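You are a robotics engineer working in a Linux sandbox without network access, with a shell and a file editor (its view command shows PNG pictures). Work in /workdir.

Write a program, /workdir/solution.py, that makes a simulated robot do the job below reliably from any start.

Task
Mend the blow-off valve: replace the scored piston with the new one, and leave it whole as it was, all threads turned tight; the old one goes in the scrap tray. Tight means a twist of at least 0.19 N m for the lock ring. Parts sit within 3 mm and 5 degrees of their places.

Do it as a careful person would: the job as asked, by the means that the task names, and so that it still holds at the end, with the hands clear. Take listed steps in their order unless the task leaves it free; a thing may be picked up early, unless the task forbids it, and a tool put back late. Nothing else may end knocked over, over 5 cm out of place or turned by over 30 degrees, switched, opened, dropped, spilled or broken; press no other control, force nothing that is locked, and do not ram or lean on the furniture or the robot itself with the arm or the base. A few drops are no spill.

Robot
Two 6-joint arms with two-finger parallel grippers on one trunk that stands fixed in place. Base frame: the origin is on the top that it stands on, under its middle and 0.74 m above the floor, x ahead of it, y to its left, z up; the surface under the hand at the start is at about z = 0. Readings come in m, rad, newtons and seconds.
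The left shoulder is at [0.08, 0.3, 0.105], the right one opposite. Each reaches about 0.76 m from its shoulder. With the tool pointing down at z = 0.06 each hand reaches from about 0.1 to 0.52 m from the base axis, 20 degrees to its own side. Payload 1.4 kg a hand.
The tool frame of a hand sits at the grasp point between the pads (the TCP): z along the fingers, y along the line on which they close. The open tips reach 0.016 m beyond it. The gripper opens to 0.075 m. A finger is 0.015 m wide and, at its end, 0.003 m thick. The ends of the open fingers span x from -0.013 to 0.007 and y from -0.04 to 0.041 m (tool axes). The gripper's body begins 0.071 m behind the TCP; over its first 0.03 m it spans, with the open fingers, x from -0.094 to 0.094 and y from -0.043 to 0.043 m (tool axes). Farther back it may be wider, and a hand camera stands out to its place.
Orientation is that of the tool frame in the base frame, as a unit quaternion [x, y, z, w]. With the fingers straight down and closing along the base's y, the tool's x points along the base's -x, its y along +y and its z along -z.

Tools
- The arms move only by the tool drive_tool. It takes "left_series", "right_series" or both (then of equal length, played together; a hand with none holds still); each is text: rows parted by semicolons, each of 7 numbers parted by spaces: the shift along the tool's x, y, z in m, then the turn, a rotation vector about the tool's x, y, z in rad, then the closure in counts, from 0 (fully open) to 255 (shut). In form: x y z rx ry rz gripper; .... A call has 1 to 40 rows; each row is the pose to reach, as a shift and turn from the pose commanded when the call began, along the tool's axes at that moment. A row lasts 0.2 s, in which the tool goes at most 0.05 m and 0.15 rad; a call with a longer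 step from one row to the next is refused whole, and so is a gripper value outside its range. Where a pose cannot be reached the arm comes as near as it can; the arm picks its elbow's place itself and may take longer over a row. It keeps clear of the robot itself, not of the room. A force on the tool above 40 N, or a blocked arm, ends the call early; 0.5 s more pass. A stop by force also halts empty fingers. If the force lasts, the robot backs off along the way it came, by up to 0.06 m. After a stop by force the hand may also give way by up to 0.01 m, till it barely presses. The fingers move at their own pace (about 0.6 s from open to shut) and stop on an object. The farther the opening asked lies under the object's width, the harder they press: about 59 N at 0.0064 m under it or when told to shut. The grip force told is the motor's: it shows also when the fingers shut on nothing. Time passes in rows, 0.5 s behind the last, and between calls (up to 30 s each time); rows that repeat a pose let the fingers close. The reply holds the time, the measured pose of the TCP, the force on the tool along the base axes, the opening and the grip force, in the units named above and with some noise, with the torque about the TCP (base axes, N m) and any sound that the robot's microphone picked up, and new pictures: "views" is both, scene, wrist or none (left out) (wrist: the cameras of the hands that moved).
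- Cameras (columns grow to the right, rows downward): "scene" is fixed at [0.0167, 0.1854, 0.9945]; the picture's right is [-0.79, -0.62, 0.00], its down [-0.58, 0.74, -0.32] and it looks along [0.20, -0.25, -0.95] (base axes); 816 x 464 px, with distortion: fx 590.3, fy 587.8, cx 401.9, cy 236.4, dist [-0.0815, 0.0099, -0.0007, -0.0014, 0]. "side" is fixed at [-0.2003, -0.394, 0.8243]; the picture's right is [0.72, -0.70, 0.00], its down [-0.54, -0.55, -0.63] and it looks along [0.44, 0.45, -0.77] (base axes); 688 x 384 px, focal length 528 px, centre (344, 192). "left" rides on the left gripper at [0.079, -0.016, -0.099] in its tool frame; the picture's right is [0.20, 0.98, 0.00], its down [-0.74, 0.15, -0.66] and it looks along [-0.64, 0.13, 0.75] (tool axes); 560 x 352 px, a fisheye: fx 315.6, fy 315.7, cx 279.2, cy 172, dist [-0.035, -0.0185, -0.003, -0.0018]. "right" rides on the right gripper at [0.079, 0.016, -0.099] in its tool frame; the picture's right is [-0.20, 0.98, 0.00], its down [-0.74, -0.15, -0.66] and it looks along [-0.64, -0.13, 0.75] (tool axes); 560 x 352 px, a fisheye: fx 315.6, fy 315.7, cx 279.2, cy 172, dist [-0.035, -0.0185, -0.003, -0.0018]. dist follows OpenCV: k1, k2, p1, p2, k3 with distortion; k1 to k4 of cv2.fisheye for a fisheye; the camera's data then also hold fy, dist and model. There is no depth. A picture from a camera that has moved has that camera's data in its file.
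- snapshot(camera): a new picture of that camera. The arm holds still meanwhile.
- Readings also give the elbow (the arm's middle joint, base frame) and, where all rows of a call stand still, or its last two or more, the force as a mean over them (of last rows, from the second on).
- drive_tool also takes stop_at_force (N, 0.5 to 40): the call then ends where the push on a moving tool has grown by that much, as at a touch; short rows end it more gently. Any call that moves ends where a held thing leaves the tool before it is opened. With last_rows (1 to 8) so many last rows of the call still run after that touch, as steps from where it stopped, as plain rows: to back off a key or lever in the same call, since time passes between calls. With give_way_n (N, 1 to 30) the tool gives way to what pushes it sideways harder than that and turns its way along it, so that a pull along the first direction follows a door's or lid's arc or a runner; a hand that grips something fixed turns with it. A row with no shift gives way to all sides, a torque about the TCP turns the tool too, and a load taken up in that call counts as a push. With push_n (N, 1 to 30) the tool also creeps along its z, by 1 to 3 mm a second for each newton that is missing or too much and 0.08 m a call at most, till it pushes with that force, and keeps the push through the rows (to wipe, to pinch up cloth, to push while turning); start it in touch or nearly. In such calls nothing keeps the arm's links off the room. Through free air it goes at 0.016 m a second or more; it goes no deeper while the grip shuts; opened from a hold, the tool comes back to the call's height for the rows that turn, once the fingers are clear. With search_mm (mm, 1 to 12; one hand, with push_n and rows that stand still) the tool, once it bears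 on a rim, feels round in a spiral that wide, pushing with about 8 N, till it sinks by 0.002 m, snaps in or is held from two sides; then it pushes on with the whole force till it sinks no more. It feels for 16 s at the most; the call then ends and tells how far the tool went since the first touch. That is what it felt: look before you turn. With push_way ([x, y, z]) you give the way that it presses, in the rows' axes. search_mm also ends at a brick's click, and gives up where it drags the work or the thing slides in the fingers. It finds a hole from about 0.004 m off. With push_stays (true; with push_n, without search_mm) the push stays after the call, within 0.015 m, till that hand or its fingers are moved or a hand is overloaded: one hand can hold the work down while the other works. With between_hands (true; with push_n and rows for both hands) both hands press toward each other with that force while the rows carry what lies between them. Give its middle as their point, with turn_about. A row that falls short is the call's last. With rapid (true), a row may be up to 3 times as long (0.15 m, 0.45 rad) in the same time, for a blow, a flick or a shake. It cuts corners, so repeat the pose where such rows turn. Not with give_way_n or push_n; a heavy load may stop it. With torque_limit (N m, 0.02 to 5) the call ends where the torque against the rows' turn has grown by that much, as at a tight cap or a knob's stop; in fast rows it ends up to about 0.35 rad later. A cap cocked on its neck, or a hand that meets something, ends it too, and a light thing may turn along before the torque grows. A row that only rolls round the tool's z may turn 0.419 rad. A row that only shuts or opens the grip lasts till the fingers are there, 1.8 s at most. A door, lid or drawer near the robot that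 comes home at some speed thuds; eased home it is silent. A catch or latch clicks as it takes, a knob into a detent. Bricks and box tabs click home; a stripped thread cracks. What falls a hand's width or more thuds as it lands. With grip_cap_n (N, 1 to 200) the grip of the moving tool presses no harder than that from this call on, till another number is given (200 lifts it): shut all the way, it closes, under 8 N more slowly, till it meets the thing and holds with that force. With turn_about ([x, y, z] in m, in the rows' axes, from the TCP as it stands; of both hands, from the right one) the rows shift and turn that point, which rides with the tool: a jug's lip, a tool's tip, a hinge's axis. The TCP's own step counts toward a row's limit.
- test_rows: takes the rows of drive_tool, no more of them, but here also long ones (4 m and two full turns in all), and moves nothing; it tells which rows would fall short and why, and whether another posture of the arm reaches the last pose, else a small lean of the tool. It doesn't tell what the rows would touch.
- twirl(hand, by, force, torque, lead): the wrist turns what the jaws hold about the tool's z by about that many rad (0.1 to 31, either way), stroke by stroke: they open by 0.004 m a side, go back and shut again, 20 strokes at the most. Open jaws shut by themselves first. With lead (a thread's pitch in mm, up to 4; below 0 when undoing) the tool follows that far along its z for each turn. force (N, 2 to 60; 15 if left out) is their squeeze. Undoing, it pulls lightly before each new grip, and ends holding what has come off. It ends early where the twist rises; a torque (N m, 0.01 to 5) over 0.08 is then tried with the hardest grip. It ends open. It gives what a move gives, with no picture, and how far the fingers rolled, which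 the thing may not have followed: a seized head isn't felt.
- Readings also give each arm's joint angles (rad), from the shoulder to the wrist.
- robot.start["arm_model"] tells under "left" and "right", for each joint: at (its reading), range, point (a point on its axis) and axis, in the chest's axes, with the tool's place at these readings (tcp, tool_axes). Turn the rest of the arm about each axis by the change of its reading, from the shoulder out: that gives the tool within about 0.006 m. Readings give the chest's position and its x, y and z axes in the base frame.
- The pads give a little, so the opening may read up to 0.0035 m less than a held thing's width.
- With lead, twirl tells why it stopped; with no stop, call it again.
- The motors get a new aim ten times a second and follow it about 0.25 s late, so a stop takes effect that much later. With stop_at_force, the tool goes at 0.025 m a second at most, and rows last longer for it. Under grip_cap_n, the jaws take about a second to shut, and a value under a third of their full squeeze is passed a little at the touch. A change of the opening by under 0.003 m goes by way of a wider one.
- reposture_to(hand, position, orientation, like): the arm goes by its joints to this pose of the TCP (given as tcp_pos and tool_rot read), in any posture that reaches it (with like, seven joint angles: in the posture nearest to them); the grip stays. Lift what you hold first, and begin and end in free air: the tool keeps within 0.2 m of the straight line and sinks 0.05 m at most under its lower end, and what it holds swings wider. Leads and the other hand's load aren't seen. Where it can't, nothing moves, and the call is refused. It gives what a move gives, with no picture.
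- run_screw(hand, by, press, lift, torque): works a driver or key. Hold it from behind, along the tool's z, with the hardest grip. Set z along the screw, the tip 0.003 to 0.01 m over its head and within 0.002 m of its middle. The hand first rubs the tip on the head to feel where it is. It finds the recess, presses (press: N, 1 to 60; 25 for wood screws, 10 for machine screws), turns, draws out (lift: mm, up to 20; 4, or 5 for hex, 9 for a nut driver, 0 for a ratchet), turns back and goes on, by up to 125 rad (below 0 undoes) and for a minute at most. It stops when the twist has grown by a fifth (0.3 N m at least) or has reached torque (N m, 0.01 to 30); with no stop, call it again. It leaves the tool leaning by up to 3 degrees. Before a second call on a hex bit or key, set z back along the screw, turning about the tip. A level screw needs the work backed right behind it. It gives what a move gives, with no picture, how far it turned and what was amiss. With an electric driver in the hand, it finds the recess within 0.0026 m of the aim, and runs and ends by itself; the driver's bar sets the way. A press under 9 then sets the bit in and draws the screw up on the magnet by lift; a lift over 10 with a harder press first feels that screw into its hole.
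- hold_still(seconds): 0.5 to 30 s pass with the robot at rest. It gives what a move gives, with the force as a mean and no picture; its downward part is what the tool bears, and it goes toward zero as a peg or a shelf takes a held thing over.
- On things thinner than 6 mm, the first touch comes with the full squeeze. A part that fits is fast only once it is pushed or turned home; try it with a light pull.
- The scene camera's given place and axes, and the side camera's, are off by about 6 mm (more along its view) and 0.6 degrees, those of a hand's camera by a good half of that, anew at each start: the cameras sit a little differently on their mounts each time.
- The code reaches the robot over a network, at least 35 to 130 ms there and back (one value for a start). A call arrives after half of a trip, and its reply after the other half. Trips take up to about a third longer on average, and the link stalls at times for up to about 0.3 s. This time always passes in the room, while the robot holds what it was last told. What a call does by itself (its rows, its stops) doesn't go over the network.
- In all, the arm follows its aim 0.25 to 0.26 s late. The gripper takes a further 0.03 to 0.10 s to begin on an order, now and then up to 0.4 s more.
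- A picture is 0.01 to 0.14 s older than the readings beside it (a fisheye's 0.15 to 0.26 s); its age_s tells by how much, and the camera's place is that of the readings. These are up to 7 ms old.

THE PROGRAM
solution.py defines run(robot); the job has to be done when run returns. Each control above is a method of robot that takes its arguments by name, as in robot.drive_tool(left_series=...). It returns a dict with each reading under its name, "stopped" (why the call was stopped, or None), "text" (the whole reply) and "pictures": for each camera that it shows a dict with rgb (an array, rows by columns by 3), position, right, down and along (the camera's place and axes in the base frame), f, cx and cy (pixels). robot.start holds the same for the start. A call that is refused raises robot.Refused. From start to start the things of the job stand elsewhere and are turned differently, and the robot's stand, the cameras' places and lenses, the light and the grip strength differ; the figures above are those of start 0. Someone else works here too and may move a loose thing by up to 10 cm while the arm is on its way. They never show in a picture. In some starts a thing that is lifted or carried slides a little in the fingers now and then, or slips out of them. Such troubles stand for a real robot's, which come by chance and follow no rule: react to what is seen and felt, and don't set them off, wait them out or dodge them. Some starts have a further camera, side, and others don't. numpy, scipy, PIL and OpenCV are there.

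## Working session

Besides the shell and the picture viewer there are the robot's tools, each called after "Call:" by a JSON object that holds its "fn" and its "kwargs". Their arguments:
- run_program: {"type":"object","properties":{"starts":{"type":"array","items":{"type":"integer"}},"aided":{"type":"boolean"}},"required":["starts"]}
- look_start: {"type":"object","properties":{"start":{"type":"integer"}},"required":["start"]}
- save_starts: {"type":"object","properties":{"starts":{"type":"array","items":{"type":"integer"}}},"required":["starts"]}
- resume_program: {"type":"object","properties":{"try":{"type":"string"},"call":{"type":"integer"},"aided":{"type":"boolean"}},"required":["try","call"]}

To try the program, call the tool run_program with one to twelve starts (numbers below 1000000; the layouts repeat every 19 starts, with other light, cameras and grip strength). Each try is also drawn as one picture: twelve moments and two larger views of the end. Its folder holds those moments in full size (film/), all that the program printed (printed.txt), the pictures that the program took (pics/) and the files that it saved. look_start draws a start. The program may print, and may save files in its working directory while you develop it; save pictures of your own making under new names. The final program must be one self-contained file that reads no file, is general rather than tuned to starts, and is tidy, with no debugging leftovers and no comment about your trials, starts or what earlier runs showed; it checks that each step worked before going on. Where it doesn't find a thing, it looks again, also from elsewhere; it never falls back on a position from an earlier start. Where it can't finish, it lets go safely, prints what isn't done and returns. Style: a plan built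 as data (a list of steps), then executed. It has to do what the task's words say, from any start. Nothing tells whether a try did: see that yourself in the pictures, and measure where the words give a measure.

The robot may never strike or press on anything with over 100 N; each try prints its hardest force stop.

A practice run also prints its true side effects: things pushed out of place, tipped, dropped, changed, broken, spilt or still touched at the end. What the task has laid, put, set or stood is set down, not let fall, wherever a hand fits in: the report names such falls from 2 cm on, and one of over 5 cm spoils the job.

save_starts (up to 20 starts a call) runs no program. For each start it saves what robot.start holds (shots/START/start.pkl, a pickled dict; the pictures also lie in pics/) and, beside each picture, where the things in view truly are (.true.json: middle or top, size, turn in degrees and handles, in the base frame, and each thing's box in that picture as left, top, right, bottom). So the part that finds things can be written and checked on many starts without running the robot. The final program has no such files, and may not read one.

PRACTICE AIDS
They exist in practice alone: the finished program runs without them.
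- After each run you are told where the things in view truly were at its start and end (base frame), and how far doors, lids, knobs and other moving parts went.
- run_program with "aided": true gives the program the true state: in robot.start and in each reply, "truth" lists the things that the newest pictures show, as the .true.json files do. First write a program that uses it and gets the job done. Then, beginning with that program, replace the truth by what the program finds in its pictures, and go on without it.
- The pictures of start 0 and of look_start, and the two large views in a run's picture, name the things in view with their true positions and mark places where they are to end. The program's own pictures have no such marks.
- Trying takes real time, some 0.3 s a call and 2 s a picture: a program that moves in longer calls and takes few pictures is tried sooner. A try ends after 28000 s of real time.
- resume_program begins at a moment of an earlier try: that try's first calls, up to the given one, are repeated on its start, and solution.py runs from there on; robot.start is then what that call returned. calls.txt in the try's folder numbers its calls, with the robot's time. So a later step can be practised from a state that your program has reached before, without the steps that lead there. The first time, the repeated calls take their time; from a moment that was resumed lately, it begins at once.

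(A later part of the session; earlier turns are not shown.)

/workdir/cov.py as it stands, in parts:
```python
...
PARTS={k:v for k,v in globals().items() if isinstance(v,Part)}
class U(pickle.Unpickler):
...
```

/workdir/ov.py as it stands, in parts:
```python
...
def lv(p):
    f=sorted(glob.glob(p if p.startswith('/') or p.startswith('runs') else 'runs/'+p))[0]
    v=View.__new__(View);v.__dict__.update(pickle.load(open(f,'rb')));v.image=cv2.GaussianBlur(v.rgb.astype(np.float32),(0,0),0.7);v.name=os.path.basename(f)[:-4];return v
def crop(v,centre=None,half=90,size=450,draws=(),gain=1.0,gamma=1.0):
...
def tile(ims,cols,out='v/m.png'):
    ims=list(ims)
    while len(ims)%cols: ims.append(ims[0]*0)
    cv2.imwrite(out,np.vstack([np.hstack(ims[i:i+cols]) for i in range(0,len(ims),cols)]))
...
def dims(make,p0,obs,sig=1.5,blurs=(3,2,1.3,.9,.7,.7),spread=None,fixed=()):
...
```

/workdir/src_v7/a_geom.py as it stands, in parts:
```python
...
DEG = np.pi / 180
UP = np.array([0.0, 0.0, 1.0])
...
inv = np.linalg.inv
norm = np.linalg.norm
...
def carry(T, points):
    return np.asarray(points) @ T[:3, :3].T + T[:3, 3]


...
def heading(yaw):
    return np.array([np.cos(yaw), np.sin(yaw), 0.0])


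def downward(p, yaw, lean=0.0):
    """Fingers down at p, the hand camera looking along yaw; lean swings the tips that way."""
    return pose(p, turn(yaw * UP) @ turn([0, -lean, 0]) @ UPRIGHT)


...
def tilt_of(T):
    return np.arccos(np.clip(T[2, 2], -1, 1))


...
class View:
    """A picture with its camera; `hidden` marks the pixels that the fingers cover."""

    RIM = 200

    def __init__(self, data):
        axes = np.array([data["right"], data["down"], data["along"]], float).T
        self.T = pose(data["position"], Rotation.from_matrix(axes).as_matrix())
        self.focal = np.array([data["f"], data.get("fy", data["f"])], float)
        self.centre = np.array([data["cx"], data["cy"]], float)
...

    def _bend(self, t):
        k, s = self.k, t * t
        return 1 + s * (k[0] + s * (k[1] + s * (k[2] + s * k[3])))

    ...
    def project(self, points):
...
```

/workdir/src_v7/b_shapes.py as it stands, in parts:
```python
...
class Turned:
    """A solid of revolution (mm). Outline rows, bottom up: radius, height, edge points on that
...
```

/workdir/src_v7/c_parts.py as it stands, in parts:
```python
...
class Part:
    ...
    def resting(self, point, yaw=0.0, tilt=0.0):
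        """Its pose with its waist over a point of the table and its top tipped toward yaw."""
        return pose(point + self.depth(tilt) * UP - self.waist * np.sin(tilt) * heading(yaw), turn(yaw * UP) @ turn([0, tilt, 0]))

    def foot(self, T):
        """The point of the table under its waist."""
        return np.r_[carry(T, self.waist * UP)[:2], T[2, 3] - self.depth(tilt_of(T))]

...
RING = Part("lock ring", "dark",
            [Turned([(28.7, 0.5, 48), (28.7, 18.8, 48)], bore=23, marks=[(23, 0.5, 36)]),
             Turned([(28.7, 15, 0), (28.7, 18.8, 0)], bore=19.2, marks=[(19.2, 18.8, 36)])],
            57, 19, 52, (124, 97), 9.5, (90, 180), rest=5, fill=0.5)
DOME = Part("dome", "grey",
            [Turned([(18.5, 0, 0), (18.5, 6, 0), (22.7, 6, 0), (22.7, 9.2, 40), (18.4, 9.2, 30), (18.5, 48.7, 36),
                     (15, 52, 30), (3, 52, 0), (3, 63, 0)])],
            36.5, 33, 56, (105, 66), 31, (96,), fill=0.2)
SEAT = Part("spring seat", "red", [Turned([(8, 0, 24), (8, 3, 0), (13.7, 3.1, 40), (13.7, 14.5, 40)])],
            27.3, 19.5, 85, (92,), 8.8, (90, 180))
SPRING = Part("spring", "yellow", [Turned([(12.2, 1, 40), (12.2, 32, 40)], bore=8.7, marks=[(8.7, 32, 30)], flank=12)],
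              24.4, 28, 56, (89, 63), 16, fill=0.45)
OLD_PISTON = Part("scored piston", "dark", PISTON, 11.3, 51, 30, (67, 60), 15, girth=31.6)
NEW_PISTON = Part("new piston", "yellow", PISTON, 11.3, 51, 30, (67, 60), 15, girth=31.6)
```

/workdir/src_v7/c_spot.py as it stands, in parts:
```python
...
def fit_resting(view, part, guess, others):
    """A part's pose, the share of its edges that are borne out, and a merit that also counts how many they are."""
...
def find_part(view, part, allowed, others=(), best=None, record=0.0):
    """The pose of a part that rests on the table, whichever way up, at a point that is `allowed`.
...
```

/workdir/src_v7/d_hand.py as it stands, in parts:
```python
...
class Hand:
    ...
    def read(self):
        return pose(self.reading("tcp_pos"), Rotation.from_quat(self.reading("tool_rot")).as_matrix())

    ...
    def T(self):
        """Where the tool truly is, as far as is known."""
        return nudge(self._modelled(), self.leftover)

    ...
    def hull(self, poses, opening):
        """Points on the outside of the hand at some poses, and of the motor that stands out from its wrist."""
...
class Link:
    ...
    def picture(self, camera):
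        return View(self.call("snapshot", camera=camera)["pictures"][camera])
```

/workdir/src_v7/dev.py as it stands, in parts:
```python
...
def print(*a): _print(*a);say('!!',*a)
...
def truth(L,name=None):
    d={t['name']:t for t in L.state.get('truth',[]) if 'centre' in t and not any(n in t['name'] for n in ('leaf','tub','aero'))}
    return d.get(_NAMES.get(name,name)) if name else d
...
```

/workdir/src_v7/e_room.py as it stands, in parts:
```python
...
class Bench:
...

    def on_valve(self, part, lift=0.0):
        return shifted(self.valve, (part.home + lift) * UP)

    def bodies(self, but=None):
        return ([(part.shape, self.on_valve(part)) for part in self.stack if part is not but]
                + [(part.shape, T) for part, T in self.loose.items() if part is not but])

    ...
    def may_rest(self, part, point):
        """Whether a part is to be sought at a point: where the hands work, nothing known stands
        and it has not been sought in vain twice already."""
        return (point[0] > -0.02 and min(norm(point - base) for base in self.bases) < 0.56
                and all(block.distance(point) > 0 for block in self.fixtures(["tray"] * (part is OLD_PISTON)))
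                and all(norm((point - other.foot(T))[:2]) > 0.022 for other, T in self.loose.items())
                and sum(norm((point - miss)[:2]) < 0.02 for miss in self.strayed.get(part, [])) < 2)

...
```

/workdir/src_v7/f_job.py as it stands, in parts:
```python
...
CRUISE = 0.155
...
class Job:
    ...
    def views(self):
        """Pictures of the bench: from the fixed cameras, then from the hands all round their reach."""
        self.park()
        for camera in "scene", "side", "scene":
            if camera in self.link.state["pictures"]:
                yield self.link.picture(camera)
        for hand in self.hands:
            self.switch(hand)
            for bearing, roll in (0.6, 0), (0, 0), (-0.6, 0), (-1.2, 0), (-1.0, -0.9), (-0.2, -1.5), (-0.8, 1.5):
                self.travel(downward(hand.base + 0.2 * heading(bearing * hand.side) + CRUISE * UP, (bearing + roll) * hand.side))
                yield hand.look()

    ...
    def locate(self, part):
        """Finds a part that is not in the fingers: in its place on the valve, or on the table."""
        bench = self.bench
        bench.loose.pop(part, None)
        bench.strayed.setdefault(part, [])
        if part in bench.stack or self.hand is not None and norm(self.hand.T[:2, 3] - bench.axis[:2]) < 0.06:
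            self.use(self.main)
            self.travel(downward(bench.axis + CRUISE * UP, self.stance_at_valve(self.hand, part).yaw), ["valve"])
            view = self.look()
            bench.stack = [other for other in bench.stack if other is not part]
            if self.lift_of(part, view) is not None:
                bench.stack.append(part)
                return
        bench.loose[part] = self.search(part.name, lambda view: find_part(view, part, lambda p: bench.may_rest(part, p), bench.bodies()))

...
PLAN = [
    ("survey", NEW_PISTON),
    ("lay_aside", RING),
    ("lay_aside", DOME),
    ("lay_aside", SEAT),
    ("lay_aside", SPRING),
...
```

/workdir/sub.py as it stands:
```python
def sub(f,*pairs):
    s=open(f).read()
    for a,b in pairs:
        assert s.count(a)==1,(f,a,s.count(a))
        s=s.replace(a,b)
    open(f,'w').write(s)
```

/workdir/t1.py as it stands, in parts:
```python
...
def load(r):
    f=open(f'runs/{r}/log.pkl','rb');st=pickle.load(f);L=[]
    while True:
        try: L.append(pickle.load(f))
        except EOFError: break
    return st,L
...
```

View /workdir/v/m.png

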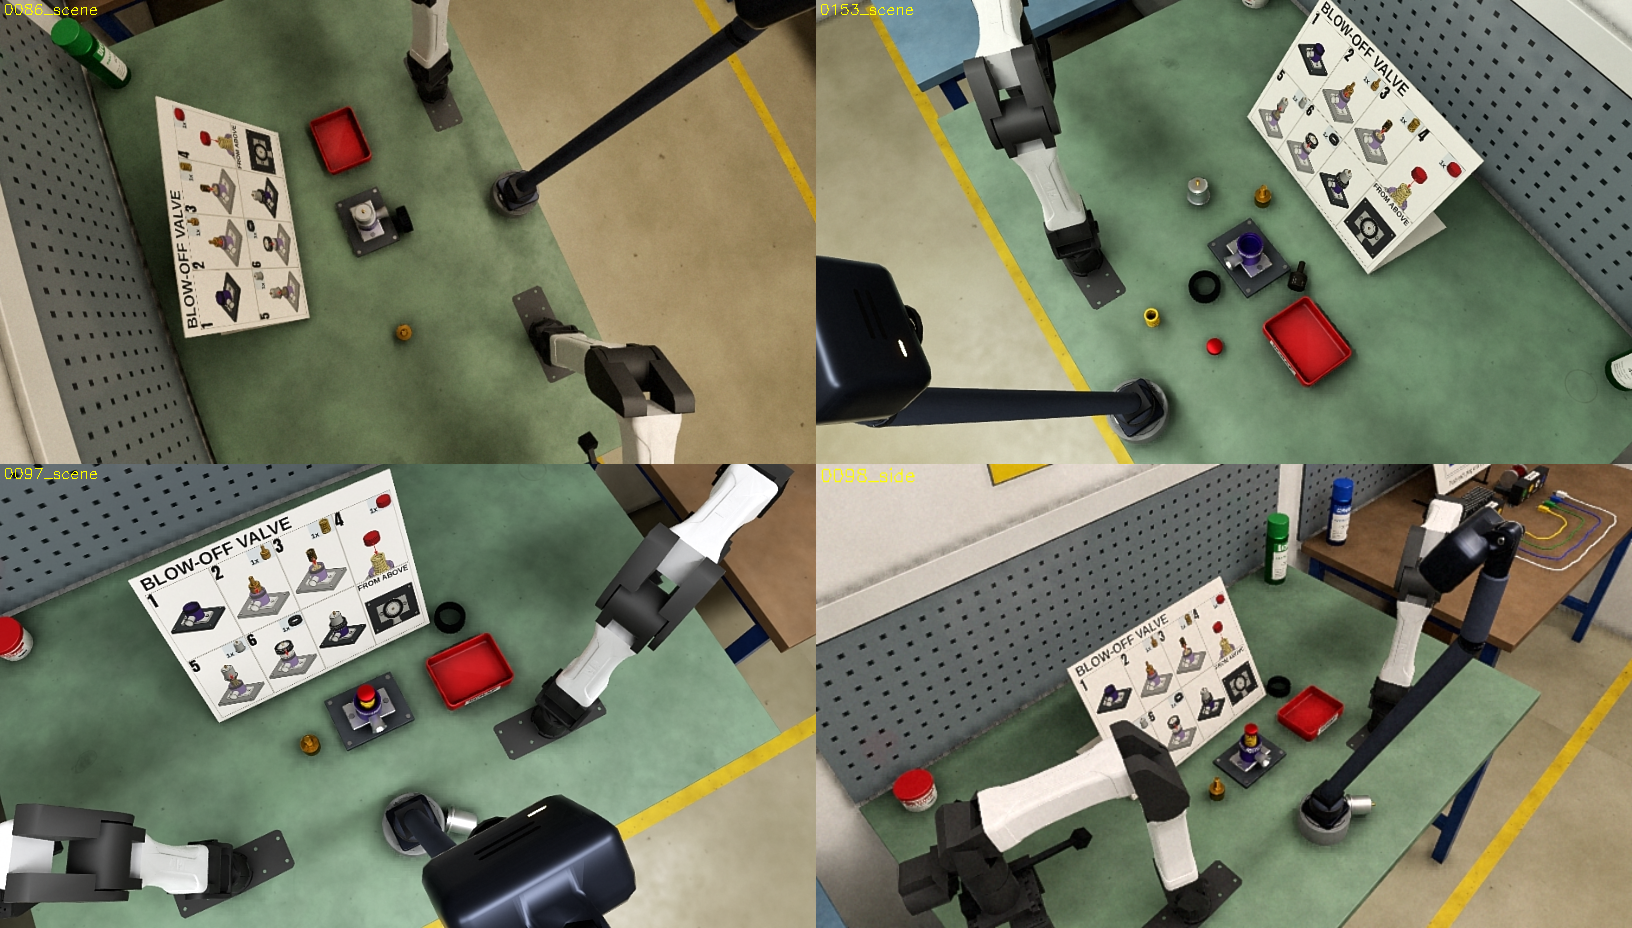

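```bash
cd /workdir; sed -n '318,841p' runs/028_start2015/out.txt | cut -c1-175 | grep -v -E 'stance|try |colour|fit scored|^#[0-9]+ [0-9]+ t' | awk '$0!=p2{print} {p2=p1; p1=$0}' | head -150; ls runs/028_start2015/views | tail -50 | tr '\n' ' '
```

```text
DROP scored piston from [  2.3 -96.5 153.6]
   # 160 drive_tool TEXT ['heard: thud']
!! scrap (scored piston): the fingers have shut on nothing
-- recover scored piston
-- free_hand
-- locate scored piston
-- park
      found scored piston (array([223.9,  13.2,  -0.3]), 'tilt 90 way -34')
      truth scored piston [215 -30  16] y-124 t90
-- pick_up scored piston left
-- park
      found scored piston None
      truth scored piston [215 -30  16] y-124 t90
!! scrap (scored piston): the scored piston is not where it should be
-- recover scored piston
-- free_hand
-- locate scored piston
      fit valve 0.79 [-0.7 -0.7 -0.5 -0.2  0.7 -1. ] at 
      lift_of scored piston None
      truth scored piston [215 -30  16] y-124 t90
-- park
      found scored piston (array([223.9,  13.2,  -0.4]), 'tilt 90 way -34')
      truth scored piston [215 -30  16] y-124 t90
-- pick_up scored piston left
-- park
      found scored piston None
      truth scored piston [215 -30  16] y-124 t90
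!! scrap (scored piston): the scored piston is not where it should be
-- recover scored piston
-- free_hand
-- locate scored piston
      fit valve 0.79 [ 1.1  0.   0.3 -0.1 -0.   0.2] at 
      lift_of scored piston None
      truth scored piston [215 -30  16] y-124 t90
-- park
      found scored piston None
      truth scored piston [215 -30  16] y-124 t90
      found scored piston (array([205.4, -15.2,  -0. ]), 'tilt 90 way -35')
-- pick_up scored piston left
-- park
      found scored piston (array([203.9, -16.6,  -2.4]), 'tilt 92 way -34')
      truth scored piston [215 -30  16] y-124 t90
      found scored piston (array([202.2, -16.8,  -2. ]), 'tilt 92 way -34')
      found scored piston (array([200.7, -17.4,  -3. ]), 'tilt 92 way -34')
      found scored piston (array([200.6, -17.5,  -3.2]), 'tilt 92 way -34')
      found scored piston (array([200.5, -17.3,  -3.5]), 'tilt 91 way -34')
      found scored piston (array([200.4, -17.2,  -2.9]), 'tilt 92 way -34')
-- grip scored piston
!! scrap (scored piston): the fingers have shut on nothing
-- recover scored piston
-- free_hand
-- locate scored piston
-- park
      found scored piston None
      truth scored piston [215 -30  16] y-124 t90
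      found scored piston (array([205.7, -15.9,  -0. ]), 'tilt 90 way -33')
-- pick_up scored piston left
-- park
      found scored piston (array([203.4, -16.8,  -2.6]), 'tilt 92 way -34')
      truth scored piston [215 -30  16] y-124 t90
      found scored piston (array([202.8, -16.9,  -1.7]), 'tilt 92 way -34')
      found scored piston (array([201.3, -16.5,  -0.5]), 'tilt 91 way -34')
      found scored piston (array([201.6, -16.5,  -0.6]), 'tilt 91 way -34')
-- grip scored piston
#230 1 {'grip_cap_n': 35} t476 l [  35.6 -105.1   20.6] tilt [ 0.1 -0. ] roll 32 F [0.7, 0.3, 0.7] Tz -0.01 w 31.0 31.3
      truth scored piston [215 -31  16] y-124 t90
      hold [14.7 -0.1  5.7] lean 91.4
-- set_down
      truth scored piston [205 430  55] y-63 t88
      hold [14.6  0.   5.7] lean 91.5
-- touch_down
-- release
      found scored piston (array([199.2, 442.9,  -2.1]), 'tilt 90 way 27')
      truth scored piston [208 431  16] y-62 t90
-- pick_up scored piston left
      found scored piston (array([200. , 442.4,  -2.6]), 'tilt 90 way 27')
      truth scored piston [208 431  16] y-62 t90
      found scored piston (array([195.3, 440.3,  -3.1]), 'tilt 90 way 27')
      found scored piston (array([195.4, 440.2,  -3. ]), 'tilt 90 way 27')
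      found scored piston (array([196.3, 439.2,  -3.2]), 'tilt 89 way 26')
-- grip scored piston
#253 1 {'grip_cap_n': 35} t514 l [ 39.4 357.   19.6] tilt [-33.8 -16.5] roll -19 F [1.5, 0.4, 0.5] Tz 0.03 w 31.0 32.0
      truth scored piston [207 432  16] y-63 t90
      hold [14.3 -0.  21.7] lean 48.9
-- set_down
      truth scored piston [193 422  59] y-43 t7
      hold [14.8  0.2 21.5] lean 49.8
-- touch_down
-- release
      found scored piston (array([198.6, 442.1,   1.7]), 'tilt 1 way -51')
      truth scored piston [196 426  27] y-43 t0
-- pick_up scored piston left
      found scored piston (array([197.5, 442.2,   1.5]), 'tilt 1 way -74')
      truth scored piston [196 426  27] y-43 t0
      found scored piston (array([198.1, 441.1,   2.3]), 'tilt 2 way -58')
      found scored piston (array([197.7, 441. ,   1.2]), 'tilt 1 way -62')
-- grip scored piston
#283 1 {'grip_cap_n': 35} t549 l [ 30.7 352.1  53.8] tilt [-0.1 -0.2] roll 0 F [-1.1, -0.2, 0.6] Tz -0.02 w 11.0 33.5
      truth scored piston [196 426  27] y-44 t1
      hold [-2.5  0.  51.7] lean -1.6
-- set_down
      truth scored piston [174 -84  67] y-164 t2
      hold [-2.7 -0.1 51.5] lean -2.1
      fit ? 0.57 [ -9.2 -35.3   5.1  -0.2  -0.1  -2.9] at [ 158.  -109.8    5.1]
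!! scrap (scored piston): the scrap tray is not where it should be
-- recover scored piston
-- free_hand
-- set_down
      truth scored piston [130 -64  64] y-169 t3
      hold [-2.6 -0.1 51.3] lean -2.3
-- touch_down
      truth scored piston [130 -64  57] y-170 t2
      hold [-2.5 -0.  50.8] lean -2.7
-- touch_down
!! scrap (scored piston): something is in the way of the scored piston
!! FAILED scrap scored piston 6 attempts failed
0127_l_.pkl 0130_l_.pkl 0132_l_.pkl 0134_l_.pkl 0136_l_spring.pkl 0138_l_spring.pkl 0140_l_spring.pkl 0147_l_.pkl 0150_l_.pkl 0152_l_.pkl 0154_l_.pkl 0156_l_scoredpiston.pkl 0158_l_scoredpiston.pkl 0165_scene.pkl 0169_l_.pkl 0171_l_.pkl 0174_scene.pkl 0178_l_.pkl 0180_l_.pkl 0183_scene.pkl 0184_side.pkl 0188_l_.pkl 0191_l_.pkl 0195_l_.pkl 0199_l_.pkl 0203_l_.pkl 0207_l_.pkl 0216_scene.pkl 0217_side.pkl 0221_l_.pkl 0224_l_.pkl 0227_l_.pkl 0229_l_.pkl 0231_l_scoredpiston.pkl 0235_l_scoredpiston.pkl 0241_l_.pkl 0244_l_.pkl 0247_l_.pkl 0250_l_.pkl 0252_l_.pkl 0254_l_scoredpiston.pkl 0267_l_scoredpiston.pkl 0274_l_.pkl 0277_l_.pkl 0280_l_.pkl 0282_l_.pkl 0284_l_scoredpiston.pkl 0288_l_scoredpiston.pkl 0291_l_scoredpiston.pkl 0294_l_scoredpiston.pkl 
```

```bash
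cd /workdir; grep -H "scrap tray is not" runs/*/printed.txt | head; echo; cat runs/02[23]_*/printed.txt | grep -v -E "^The (valve|lock)" | sort | uniq -c | sort -rn; cat cov.py
```

```text
runs/013_start15/printed.txt:scrap (scored piston): the scrap tray is not where it should be
runs/028_start2015/printed.txt:scrap (scored piston): the scrap tray is not where it should be

      3 put_on (spring seat): the spring seat is not where it should be
      3 put_on (spring seat): the right hand fell short
      1 screw_on (lock ring): the lock ring does not sit in its place
      1 scrap (scored piston): stopped in row 12 (right hand): the held thing left the tool; the commanded pose is now the measured one
      1 put_on (spring): the spring is not where it should be
      1 put_on (spring seat): the left hand fell short
      1 put_on (dome): the dome slid in the fingers
      1 lay_aside (spring): the spring slid in the fingers
      1 Giving up: 6 attempts failed. Not done: put_on (spring seat), put_on (dome), screw_on (lock ring), withdraw (lock ring)
"how well can a part be fetched after it has been moved by 5 to 10 cm"
from ov import *
import re
PARTS={k:v for k,v in globals().items() if isinstance(v,Part)}
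class U(pickle.Unpickler):
    def persistent_load(s,k): return PARTS[k]
    def find_class(s,m,n): return globals()[n] if n in globals() and isinstance(globals()[n],type) and m.startswith(('<','__main__','solution')) else super().find_class(m,n)
Hand.reaches=lambda s,T:True
def states(step=6):
    seen={}
    for d in sorted(glob.glob('runs/021_*')+glob.glob('runs/018_*')+glob.glob('runs/016_*'))[::-1]:
        lay=int(d.split('start')[1])%19
        if lay in seen: continue
        m=re.search(r'kept (\d+) \n== %d '%step,open(d+'/out.txt').read())
        if m:
            job,_=U(open(f'{d}/state_{m[1]}.pkl','rb')).load()
            if not hasattr(job.bench,'strayed'): job.bench.strayed={}
            for h in job.hands:
                if not hasattr(h,'sag'): h.sag=np.zeros(6)
                h.chain.low[2]=BENT_ELBOW
            seen[lay]=job
    return dict(sorted(seen.items()))
class Chosen(Exception): pass
def choice(job,part):
    def pick(part,hand,choices): raise Chosen(hand,job.stance_at(hand,part,job.bench.loose[part],choices))
    job.pick_up=pick
    hand,score=job.best_hand(part,part.foot(job.bench.loose[part]))
    try: job.fetch(part,hand if score>FAIR else job.main)
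    except Chosen as c: hand,st=c.args
    T=job.bench.loose[part];low=gripping(part,T,st.yaw,st.lean)
    way=[low,shifted(low,0.03*UP),overlooking(part.foot(T),st.yaw,st.lean)]
    return hand,st,job.bench.clearance(hand.hull(way,opening(part.span(T))),[part]),hand.slack(hand.joints_for(low)).min()
if __name__=='__main__':
    half,N=int(sys.argv[1]),int(sys.argv[2]);res=[]
    for lay,job in states().items():
        if lay%2!=half: continue
        rng=np.random.default_rng(lay);b=job.bench
        for part in NEW_PISTON,SPRING,SEAT,DOME,RING:
            p0=part.foot(b.loose[part])*[1,1,0];n=0
            while n<N:
                p=p0+rng.uniform(0.05,0.1)*heading(rng.uniform(0,7))
                if min(k.distance(p+0.002*UP) for k in b.obstacles([part]))<part.radius-0.002: continue
                n+=1;b.loose[part]=pose(p)
                hand,st,room,slack=choice(job,part)
                res.append((lay,part.name,p,hand.name,st.score,st.lean,room,slack))
                if room<0.004 or slack<0: print(lay,part.name,p[:2],hand.name,'score %.2f roll %.1f lean %.2f room %.0f slack %.2f'%(st.score,wrap(st.yaw-hand.bearing(p)),st.lean,room*1e3,slack),flush=True)
            del b.loose[part];b.stack.append(part)
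    pickle.dump(res,open(f'cov{half}.pkl','wb'));print(len(res),'samples; room<0:',sum(r[6]<0 for r in res),'room<4:',sum(r[6]<0.004 for r in res),'slack<0:',sum(r[7]<0 for r in res))
```

```bash
cd /workdir; grep -n -E '^(DROP|!!|== [0-9])' runs/028_start2012/out.txt | cut -c1-150| tail -12; a=$(grep -n '^== 8' runs/028_start2012/out.txt | cut -d: -f1); b=$(grep -n '^== 9' runs/028_start2012/out.txt | cut -d: -f1); sed -n "${a},${b}p" runs/028_start2012/out.txt | grep -E -A1 '^-- (pick_up|set_down)|^!!|^DROP|^-- grip' | grep -v '^--$' | grep -v -E '^#|-- park|-- grip' | cut -c1-120 | head -70; echo; grep -n -E '^(DROP|!!|== [0-9])' runs/028_start2014/out.txt | cut -c1-150
```

```text
857:DROP spring from [-175.   -21.8  155.4]
860:!! put_on (spring): the fingers have shut on nothing
898:!! put_on (spring): the spring is not where it should be
1014:== 8 put_on spring seat real 984 cpu 49
1177:!! put_on (spring seat): the spring seat will not stand where it can be picked up
1367:!! put_on (spring seat): the spring seat will not stand where it can be picked up
1768:== 9 put_on dome real 1595 cpu 91
1807:DROP dome from [ -0.9  88.6 154.2]
1810:!! put_on (dome): the fingers have shut on nothing
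2045:== 10 screw_on lock ring real 1832 cpu 107
2266:!! The lock ring is home, at a twist of 0.65 N m as read.
2270:== 11 withdraw lock ring real 2170 cpu 116
-- pick_up spring seat left
      stance l [223.8 163.7  -0. ] r 213 score 0.82 roll 1.8 lean 0.00
-- pick_up spring seat right
-- pick_up spring seat left
-- pick_up spring seat right
-- pick_up spring seat left
-- pick_up spring seat right
-- pick_up spring seat left
-- pick_up spring seat right
!! put_on (spring seat): the spring seat will not stand where it can be picked up
-- recover spring seat
-- pick_up spring seat left
-- pick_up spring seat right
-- pick_up spring seat left
-- pick_up spring seat right
-- pick_up spring seat left
-- pick_up spring seat right
-- pick_up spring seat left
-- pick_up spring seat right
!! put_on (spring seat): the spring seat will not stand where it can be picked up
-- recover spring seat
-- pick_up spring seat left
-- pick_up spring seat left
      stance l [224.7 165.    0.6] r 213 score 0.84 roll -0.6 lean 0.78
-- set_down
      stance l [95. 95.  0.] r 208 score 0.88 roll 0.6 lean -0.72
-- pick_up spring seat left
      stance l [99.4 90.4  1.8] r 213 score 0.94 roll 0.6 lean 0.00
-- set_down
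      stance l [185. -10.   0.] r 334 score 1.00 roll 0.0 lean 0.02
-- pick_up spring seat left
      stance l [188.5  -9.3   1. ] r 335 score 0.90 roll -0.0 lean 0.78
-- set_down
      stance l [185.   5.   0.] r 321 score 0.87 roll -1.2 lean -0.72
-- pick_up spring seat left
      stance l [186.2   3.3   1.5] r 323 score 1.00 roll -0.0 lean 0.00

2:== 0 survey new piston real 0 cpu 1
19:== 1 lay_aside lock ring real 21 cpu 4
124:DROP lock ring from [ 108.8 -218.5  155.4]
127:!! lay_aside (lock ring): the fingers have shut on nothing
141:== 2 lay_aside dome real 287 cpu 13
191:== 3 lay_aside spring seat real 356 cpu 16
238:== 4 lay_aside spring real 402 cpu 18
281:== 5 scrap scored piston real 445 cpu 20
309:DROP scored piston from [  -8.7 -141.   152.5]
311:!! scrap (scored piston): the fingers have shut on nothing
325:== 6 put_on new piston real 489 cpu 24
375:DROP new piston from [ 43.8  92.3 152.5]
378:!! put_on (new piston): the fingers have shut on nothing
470:== 7 put_on spring real 637 cpu 32
512:DROP spring from [-80.5  35.7 153.1]
515:!! put_on (spring): the fingers have shut on nothing
1135:== 8 put_on spring seat real 1123 cpu 60
1171:DROP spring seat from [ 77.1 -54.1 154.5]
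1174:!! put_on (spring seat): the fingers have shut on nothing
1283:!! put_on (spring seat): the spring seat does not go into its place
1633:== 9 put_on dome real 1481 cpu 85
1669:DROP dome from [-81.4 -44.3 155. ]
1672:!! put_on (dome): the fingers have shut on nothing
1895:== 10 screw_on lock ring real 1739 cpu 106
2108:!! The lock ring is home, at a twist of 0.68 N m as read.
2112:== 11 withdraw lock ring real 2075 cpu 116
```

```bash
cd /workdir; sed -n '1014,1075p' runs/028_start2012/out.txt | cut -c1-170; grep -n -E '^(DROP|!!)' runs/028_start2012/out.txt | cut -c1-150 | head -8;  ls runs/028_start2012/views | grep -E '^0(3[5-9]|40)' | tr '\n' ' '; echo; sed -n '1174,1400p' runs/028_start2014/out.txt | cut -c1-170 | grep -v -E 'stance|try |colour|fit |^#[0-9]+ [0-9]+ t' | awk '$0!=p2{print} {p2=p1; p1=$0}' | head -70
```

```text
== 8 put_on spring seat real 984 cpu 49
      stance l [320.3  69.2  85. ] r 348 score 1.00 roll -0.0 lean 0.00
      stance l [223.8 163.7  -0. ] r 213 score 0.82 roll 1.8 lean 0.00
      stance r [320.3  69.2  85. ] r 452 score 0.03 roll -1.8 lean 0.00
      stance r [223.8 163.7  -0. ] r 492 score 0.46 roll 1.5 lean 0.00
      stance l [223.8 163.7  -0. ] r 213 score 0.82 roll 1.8 lean 0.00
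-- pick_up spring seat left
      stance l [223.8 163.7  -0. ] r 213 score 0.82 roll 1.8 lean 0.00
#366 23 t696 l [-103.    81.2  110.4] tilt [-0.1 -0.2] roll 107 F [-0.4, 0.3, 0.3] Tz 0.04 w 45.2 0.1
#367 1 t697 l [-103.3   81.   110.4] tilt [-0.1 -0.2] roll 107 F [0.1, -0.9, -0.4] Tz 0.0 w 49.3 0.1
      fit spring seat 0.86 [ 1.1  1.4 -1.3  0.5 -0.1  0. ] at [224.8 165.2  -1.3]
      fit spring seat 0.86 [ 1.1  1.4 -1.3  0.5 -0.1  0. ] at [224.8 165.2  -1.3]
      colour spring seat 0.95 0.00
         try 0.86 merit 32 tilt 1 way -99
         try 0.57 merit 11 tilt 90 way 66
         try 0.78 merit 33 tilt 180 way 75
      found spring seat (array([224.9, 165.5,   0.9]), 'tilt 180 way 75')
      truth spring seat [219 176   8] y-150 t180
      found spring seat (array([224.9, 165.5,   0.9]), 'tilt 180 way 75')
      truth spring seat [219 176   8] y-150 t180
      stance l [224.9 165.5   0.9] r 213 score 0.84 roll -0.6 lean 0.78
      stance r [224.9 165.5   0.9] r 494 score 0.86 roll -0.0 lean 0.78
-- pick_up spring seat right
-- park
#376 28 t705 l [-172.7  454.4  154.7] tilt [-0.1  0.1] roll 0 F [-0.1, -1.0, 0.0] Tz 0.03 w 49.3 0.1
      stance r [224.9 165.5   0.9] r 494 score 0.86 roll -0.0 lean 0.78
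#377 40 t714 r [  -0.  -129.1  155.8] tilt [2.6 2.2] roll -0 F [-7.6, -8.1, -6.2] Tz -0.07 w 52.8 0.1
#378 17 t718 r [-132.5   -7.1  110.6] tilt [-0.  -0.2] roll -0 F [1.4, 1.9, 1.3] Tz 0.05 w 52.8 0.1
#379 1 t720 r [-132.6   -7.2  110.5] tilt [-0.  -0.4] roll -0 F [0.0, 0.0, -0.1] Tz -0.01 w 49.8 0.1
      fit spring seat 0.75 [-1.1  0.6 -1.   0.4 -0.5 -0.1] at [223.9 166.1  14.4]
      fit spring seat 0.75 [-1.1  0.6 -1.   0.4 -0.5 -0. ] at [223.9 166.1  14.4]
      colour spring seat 0.82 0.00
         try 0.86 merit 31 tilt 0 way -128
         try 0.58 merit 13 tilt 90 way 65
         try 0.69 merit 19 tilt 90 way -115
         try 0.63 merit 14 tilt 90 way -103
         try 0.75 merit 31 tilt 179 way 38
      found spring seat (array([223.6, 165.3,  -2.2]), 'tilt 0 way -128')
      truth spring seat [219 176   8] y-150 t180
      found spring seat (array([223.6, 165.3,  -2.2]), 'tilt 0 way -128')
      truth spring seat [219 176   8] y-150 t180
      stance l [223.6 165.3  -2.2] r 212 score 0.87 roll -1.2 lean 0.00
-- pick_up spring seat left
-- park
#381 40 t730 r [ -34.3 -527.8  154. ] tilt [-0.4  0.2] roll -0 F [3.4, -1.2, 2.8] Tz -0.04 w 49.8 0.1
#382 17 t734 r [-173.1 -592.7  155.3] tilt [-0.1  0.2] roll -0 F [0.7, -0.7, -0.3] Tz -0.01 w 49.8 0.1
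      stance l [223.6 165.3  -2.2] r 212 score 0.87 roll -1.2 lean 0.00
#383 40 t742 l [-92.9 110.6 132.7] tilt [ 0.  -0.1] roll -72 F [1.8, -0.4, 1.7] Tz 0.02 w 49.3 0.0
#384 6 t744 l [-93.1 110.4 108.1] tilt [-0.  -0.1] roll -72 F [-0.4, 0.4, 0.3] Tz 0.01 w 49.3 0.1
#385 1 t745 l [-93.1 110.4 108. ] tilt [-0.  -0.1] roll -72 F [-0.8, -0.2, -1.2] Tz 0.0 w 49.3 0.0
      fit spring seat 0.85 [ 1.1  0.9  0.5 -0.4  0.2  0. ] at [224.8 166.2  -1.7]
      fit spring seat 0.85 [ 1.1  0.9  0.5 -0.4  0.2  0. ] at [224.8 166.2  -1.8]
      colour spring seat 0.93 0.00
         try 0.85 merit 31 tilt 0 way 61
         try 0.57 merit 11 tilt 91 way -106
         try 0.82 merit 37 tilt 180 way -132
      found spring seat (array([224.8, 166.2,   1.1]), 'tilt 180 way -132')
      truth spring seat [219 176   8] y-150 t180
      found spring seat (array([224.8, 166.2,   1.1]), 'tilt 180 way -132')
      truth spring seat [219 176   8] y-150 t180
      stance l [224.8 166.2   1.1] r 212 score 0.84 roll -0.6 lean 0.78
      stance r [224.8 166.2   1.1] r 494 score 0.90 roll -0.0 lean 0.78
124:DROP lock ring from [-93.5  26.1 154.1]
127:!! lay_aside (lock ring): the fingers have shut on nothing
231:DROP spring seat from [-58.3  71.4 155. ]
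234:!! lay_aside (spring seat): the fingers have shut on nothing
330:DROP scored piston from [ -13.1 -163.9  152.3]
332:!! scrap (scored piston): the fingers have shut on nothing
400:DROP new piston from [-64.4 -38.5 154.6]
403:!! put_on (new piston): the fingers have shut on nothing
0351_l_spring.pkl 0354_l_spring.pkl 0357_l_spring.pkl 0359_l_spring.pkl 0361_l_spring.pkl 0365_l_.pkl 0368_l_.pkl 0380_r_.pkl 0386_l_.pkl 0397_r_.pkl 0403_l_.pkl 
!! put_on (spring seat): the fingers have shut on nothing
-- recover spring seat
-- free_hand
-- locate spring seat
-- park
      found spring seat (array([336.1, -30.6,  -0.4]), 'tilt 0 way 157')
      truth spring seat [337 -39   8] y-26 t180
-- pick_up spring seat right
-- park
      found spring seat (array([338.6, -33.9,  -2.1]), 'tilt 1 way -112')
      truth spring seat [337 -39   8] y-26 t180
      found spring seat (array([338.3, -32.4,  -3.5]), 'tilt 1 way -121')
      found spring seat (array([338. , -32.5,  -3.1]), 'tilt 1 way -90')
-- grip spring seat
#472 1 {'grip_cap_n': 35} t786 r [121.9 -18.3  16.9] tilt [-0.2 -0.1] roll 35 F [-0.7, -1.1, -0.8] Tz -0.01 w 26.6 34.3
      truth spring seat [338 -39   8] y-25 t180
      hold [-1.2  0.1 20. ] lean -0.7
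      truth spring seat [213 -18 113] y-43 t179
      hold [-1.2  0.  20.1] lean -0.6
-- lower_in spring seat
      truth spring seat [215 -21 102] y-43 t179
      hold [-0.8  1.5 16.1] lean -23.3
      truth spring seat [220 -16  96] y-43 t173
      hold [-0.6  1.6 15.8] lean -23.2
      truth spring seat [219 -16  96] y-43 t173
      hold [-0.8  1.5 15.9] lean -23.5
-- touch_down
      truth spring seat [219 -16  96] y-43 t172
      hold [-0.7  1.5 15.8] lean -23.7
-- touch_down
      truth spring seat [219 -16  96] y-43 t172
      hold [-0.7  1.5 15.9] lean -23.2
-- touch_down
      truth spring seat [219 -16  96] y-43 t172
      hold [-0.4  1.8 15.6] lean -22.9
!! put_on (spring seat): the spring seat does not go into its place
-- recover spring seat
-- free_hand
-- set_down
      truth spring seat [ 307 -331   45] y-109 t158
      hold [-4.3  1.1 16.8] lean -33.8
-- touch_down
-- release
      found spring seat (array([ 307.5, -328.4,   -0.1]), 'tilt 179 way -61')
      truth spring seat [ 306 -331    8] y-109 t180
-- pick_up spring seat right
      found spring seat (array([ 307.6, -327.1,   -0.3]), 'tilt 179 way -101')
      truth spring seat [ 306 -331    8] y-109 t180
      found spring seat (array([ 305.1, -324.6,    1.1]), 'tilt 179 way 169')
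      found spring seat (array([ 305.1, -325.1,    1.7]), 'tilt 179 way 164')
-- grip spring seat
#512 1 {'grip_cap_n': 35} t851 r [  89.3 -315.4   22.3] tilt [-9.9 36.5] roll -68 F [1.9, -1.4, 1.1] Tz 0.05 w 26.2 33.0
      truth spring seat [ 306 -331    8] y-109 t180
      hold [0.2 0.5 8.5] lean 139.0
```

```bash
cd /workdir; cat > q10.py <<'E'
from ov import *
import collections
out=[]
for f in sorted(glob.glob('runs/0[12][6-9]_*/views/*_[lr]_.pkl')):
    v=lv(f);t=v.truth.get('spring seat')
    if t is None or t['centre'][2]>0.02 or 'spring seat' not in v.loose or 30<t['tilt']<150: continue
    G=v.loose['spring seat'];p=SEAT.foot(G)
    q=carry(inv(v.T@inv(v.mount)),p)
    if abs(q[1])>0.015 or abs(q[0])>0.07 or q[2]>0.135 or norm(p[:2]-t['centre'][:2])>0.03: continue
    out.append((f,t['tilt']>90,q[2]))
pickle.dump(out,open('q10.pkl','wb'))
print(collections.Counter((u,z>0.09) for _,u,z in out))
ims=[]
for up in 1,0:
    L=[o for o in out if o[1]==up and o[2]>0.09]
    for f,u,z in L[::max(1,len(L)//10)][:10]:
        v=lv(f);ims.append(crop(v,SEAT.foot(v.loose['spring seat'])+0.008*UP,45,300))
    while len(ims)%5: ims.append(ims[0]*0)
tile(ims,5)
E
time python3 q10.py
```

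```text
Counter({(False, np.False_): 89, (False, np.True_): 80, (True, np.True_): 23, (True, np.False_): 17})
real	0m12.893s
user	0m6.601s
sys	0m2.083s
```

View /workdir/v/m.png

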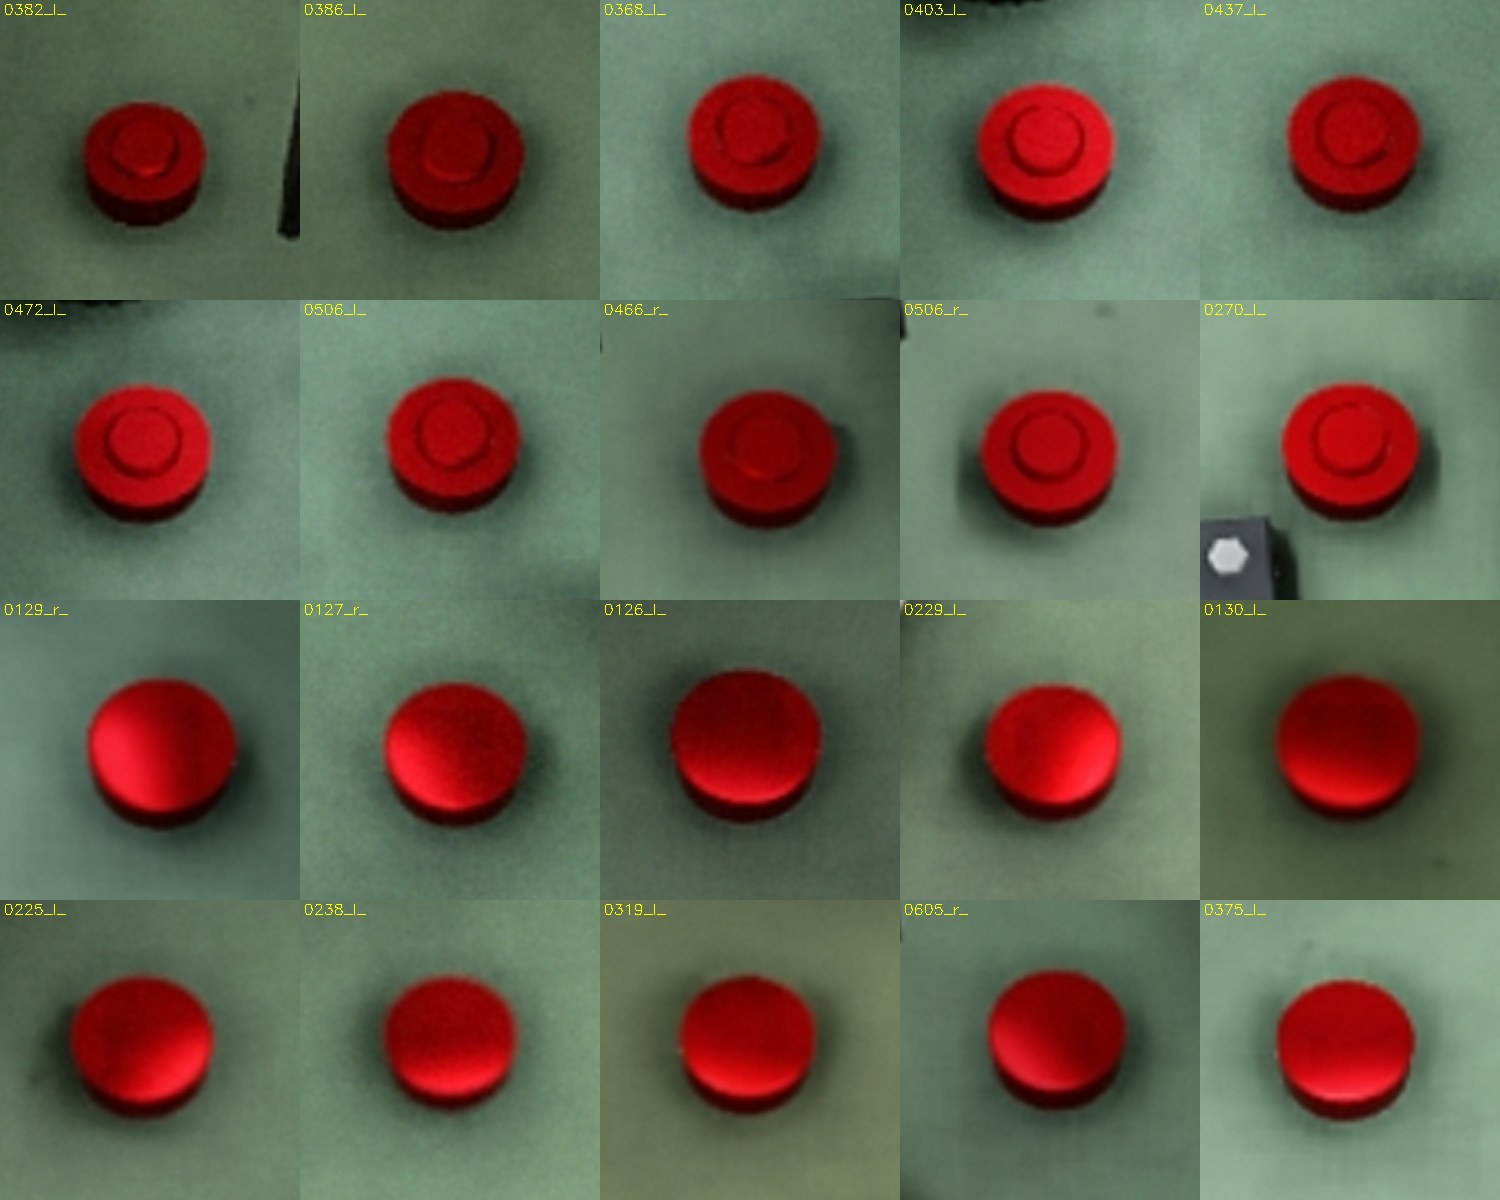

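```bash
cd /workdir; cat > q11.py <<'E'
from ov import *
L=pickle.load(open('q10.pkl','rb'))
V=[(lv(f),u,z) for f,u,z in L if z>0.09 and (u or hash(f)%2==0)]
def mk(r,h,n,base=0): return [Turned([(r,0,n),(r,h,base),(13.7,h+.1,40),(13.7,14.5,40)])]
obs=[]
for v,u,z in V:
    if u:
        T=fit_resting(v,SEAT,SEAT.resting(SEAT.foot(v.loose['spring seat']),0,np.pi),[])[0];obs.append((v,T,[],[.005,.005,.003,.01,.01,.01]))
dims(lambda r,h:mk(r,h,24),dict(r=7.5,h=3),obs)
for args in (8,3,24),(7,3,24),(7,3,48),(7.3,3,48),(6.7,3,48),(7,2.5,48):
    SEAT.shape=mk(*args);R={0:[],1:[]}
    for v,u,z in V:
        p=SEAT.foot(v.loose['spring seat'])*[1,1,0]
        m=[fit_resting(v,SEAT,SEAT.resting(p,0,t),[]) for t in (0,np.pi)]
        R[int(u)].append(m[1][2]-m[0][2])
    print(args,'upright',np.sort(R[0])[[0,len(R[0])//2,-3,-2,-1]],'down',np.sort(R[1])[[0,1,2,len(R[1])//2,-1]])
E
time python3 q11.py
```

```text
bash: 10000 Killed                     python3 q11.py

real	0m34.535s
user	0m8.733s
sys	0m9.104s
```

```bash
cd /workdir; cat > q11.py <<'E'
from ov import *
L=pickle.load(open('q10.pkl','rb'))
L=[o for i,o in enumerate(L) if o[2]>0.09]
def mk(r,h,n,base=0): return [Turned([(r,0,n),(r,h,base),(13.7,h+.1,40),(13.7,14.5,40)])]
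obs=[]
for f,u,z in L:
    if u:
        v=lv(f);T=fit_resting(v,SEAT,SEAT.resting(SEAT.foot(v.loose['spring seat']),0,np.pi),[])[0];del v.__dict__['edge_maps'];obs.append((v,T,[],[.005,.005,.003,.01,.01,.01]))
dims(lambda r,h:mk(r,h,24),dict(r=7.5,h=3),obs);del obs
A=[(8,3,24),(7,3,24),(7,3,48),(7.3,3,48),(6.7,3,48),(8,3,48),(7,3,72)];R={a:{0:[],1:[]} for a in A}
for f,u,z in L:
    v=lv(f);p=SEAT.foot(v.loose['spring seat'])*[1,1,0]
    for a in A:
        SEAT.shape=mk(*a)
        m=[fit_resting(v,SEAT,SEAT.resting(p,0,t),[]) for t in (0,np.pi)]
        R[a][int(u)].append(m[1][2]-m[0][2])
for a,r in R.items(): print(a,'upright',np.sort(r[0])[[0,len(r[0])//2,-3,-2,-1]],'down',np.sort(r[1])[[0,1,2,len(r[1])//2,-1]])
E
time python3 q11.py
```

```text
{'r': '6.60±0.04', 'h': '2.88±0.13'} [0.82 0.82 0.8  0.83 0.81 0.83 0.81 0.82 0.83 0.83 0.83 0.83 0.83 0.8  0.79 0.81 0.81 0.82 0.82 0.81 0.81 0.82 0.78]
(8, 3, 24) upright [-9.89 -6.69 -3.87 -3.81 -3.16] down [-0.76 -0.64 -0.09  3.2   7.45]
(7, 3, 24) upright [-10.56  -6.71  -4.    -3.37  -3.19] down [2.17 3.04 3.16 5.97 8.39]
(7, 3, 48) upright [-20.72 -13.19  -9.02  -6.66  -4.82] down [ 5.59  7.18  8.31 12.58 17.11]
(7.3, 3, 48) upright [-19.92 -12.89  -7.21  -6.17  -5.43] down [ 3.56  3.81  4.98 10.06 17.3 ]
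(6.7, 3, 48) upright [-20.18 -13.68  -9.08  -7.82  -5.05] down [ 7.02  7.25  8.43 14.17 18.98]
(8, 3, 48) upright [-19.06 -13.18  -7.21  -6.72  -6.43] down [-1.54 -1.32 -0.51  6.53 16.05]
(7, 3, 72) upright [-31.2  -19.69 -11.06 -11.03  -7.99] down [10.77 11.82 13.83 19.2  25.88]
real	0m58.374s
user	0m47.513s
sys	0m3.071s
```

```bash
cd /workdir; python3 - <<'E'
from sub import sub
sub('src/c_parts.py',('[Turned([(8, 0, 24), (8, 3, 0),','[Turned([(6.7, 0, 48), (8, 3, 0),'))
sub('src/a_geom.py',('''    """A picture with its camera; `hidden` marks the pixels that the fingers cover."""''','''    """A picture with its camera; `hidden` marks the pixels that are to be ignored."""'''),
('''    def _bend(self, t):''','''    def hide(self, points):
        """Ignores what lies within the outline of some points, if they are all ahead of the camera."""
        if ((points - self.eye) @ self.T[:3, 2]).min() > 0.02:
            covered = np.zeros(self.hidden.shape, np.uint8)
            cv2.fillConvexPoly(covered, cv2.convexHull(np.round(self.project(points)).astype(np.int32)), 1)
            self.hidden = self.hidden | (covered > 0)

    def _bend(self, t):'''))
sub('src/e_room.py',('''    def on_valve(self, part, lift=0.0):''','''    def seek(self, view, part):
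        """Where a picture shows a part on the table, or None. A dark one would merge with the valve's plate."""
        if part.tint == "dark":
            view.hide(carry(self.valve, [[x, y, z] for x in (-0.051, 0.051) for y in (-0.066, 0.066) for z in (0, 0.01)]))
        return find_part(view, part, lambda point: self.may_rest(part, point), self.bodies())

    def on_valve(self, part, lift=0.0):'''))
sub('src/f_job.py',('''                yield self.link.picture(camera)
''','''                view = self.link.picture(camera)
                for hand in self.hands:
                    view.hide(hand.hull([hand.T], hand.width))
                yield view
'''),
('''lambda view: find_part(view, part, lambda p: bench.may_rest(part, p), bench.bodies()))''','''lambda view: bench.seek(view, part))'''))
E
cat > q12.py <<'E'
"search in fixed views, old against new"
from ov import *
import re
from cov import U
N={'lock ring':RING,'valve dome':DOME,'spring seat':SEAT,'piston spring':SPRING,'new piston':NEW_PISTON,'scored piston':OLD_PISTON}
import cov
N={k:next(p for p in cov.PARTS.values() if p.name==v.name) for k,v in N.items()}
half=int(sys.argv[1]);cv2.setNumThreads(1)
for d in sorted(glob.glob('runs/02[78]_*'))[half::2]:
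    txt=open(d+'/out.txt').read();kept=sorted(int(x) for x in re.findall(r'kept (\d+)',txt))
    for f in sorted(glob.glob(d+'/views/*_s*e.pkl')):
        n=int(os.path.basename(f)[:4])
        if n<=kept[1]: continue
        job,step=U(open(f'{d}/state_{max(k for k in kept if k<n)}.pkl','rb')).load();b=job.bench
        part=cov.PLAN[step][1];name=next(k for k,p in N.items() if p is part)
        v=lv(f);t=v.truth.get(name);b.loose.pop(part,None);b.stack=[p for p in b.stack if p is not part];b.strayed={}
        old=cov.find_part(v,part,lambda p:b.may_rest(part,p),b.bodies())
        v=lv(f)
        for h in job.hands: v.hide(h.hull([downward(h.base+0.24*heading(1.2*h.side)+CRUISE*UP,1.2*h.side)],0.05))
        new=b.seek(v,part)
        def e(T): return 'none' if T is None else 'FALSE' if t is None or norm(carry(T,part.height/2*UP)[:2]-t['centre'][:2])>0.03 else 'ok' if abs(tilt_of(T)/DEG-t['tilt'])<30 else 'tilt'
        print(f[5:],part.name,'|',e(old),e(new),'|',None if t is None else (np.round(t['centre'],3),t['tilt']),'' if new is None or e(new)=='ok' else part.foot(new),flush=True)
E
(python3 q12.py 0 > q12_0.txt 2>&1 & python3 q12.py 1 > q12_1.txt 2>&1; wait); cat q12_?.txt | cut -d'|' -f2 | sort | uniq -c; cat q12_?.txt | grep -v '| ok ok' | cut -c1-150
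```

```text
Still running in the background as job /tmp/bash_jobs.1000/d41aba12d413 (pid 10036).
```

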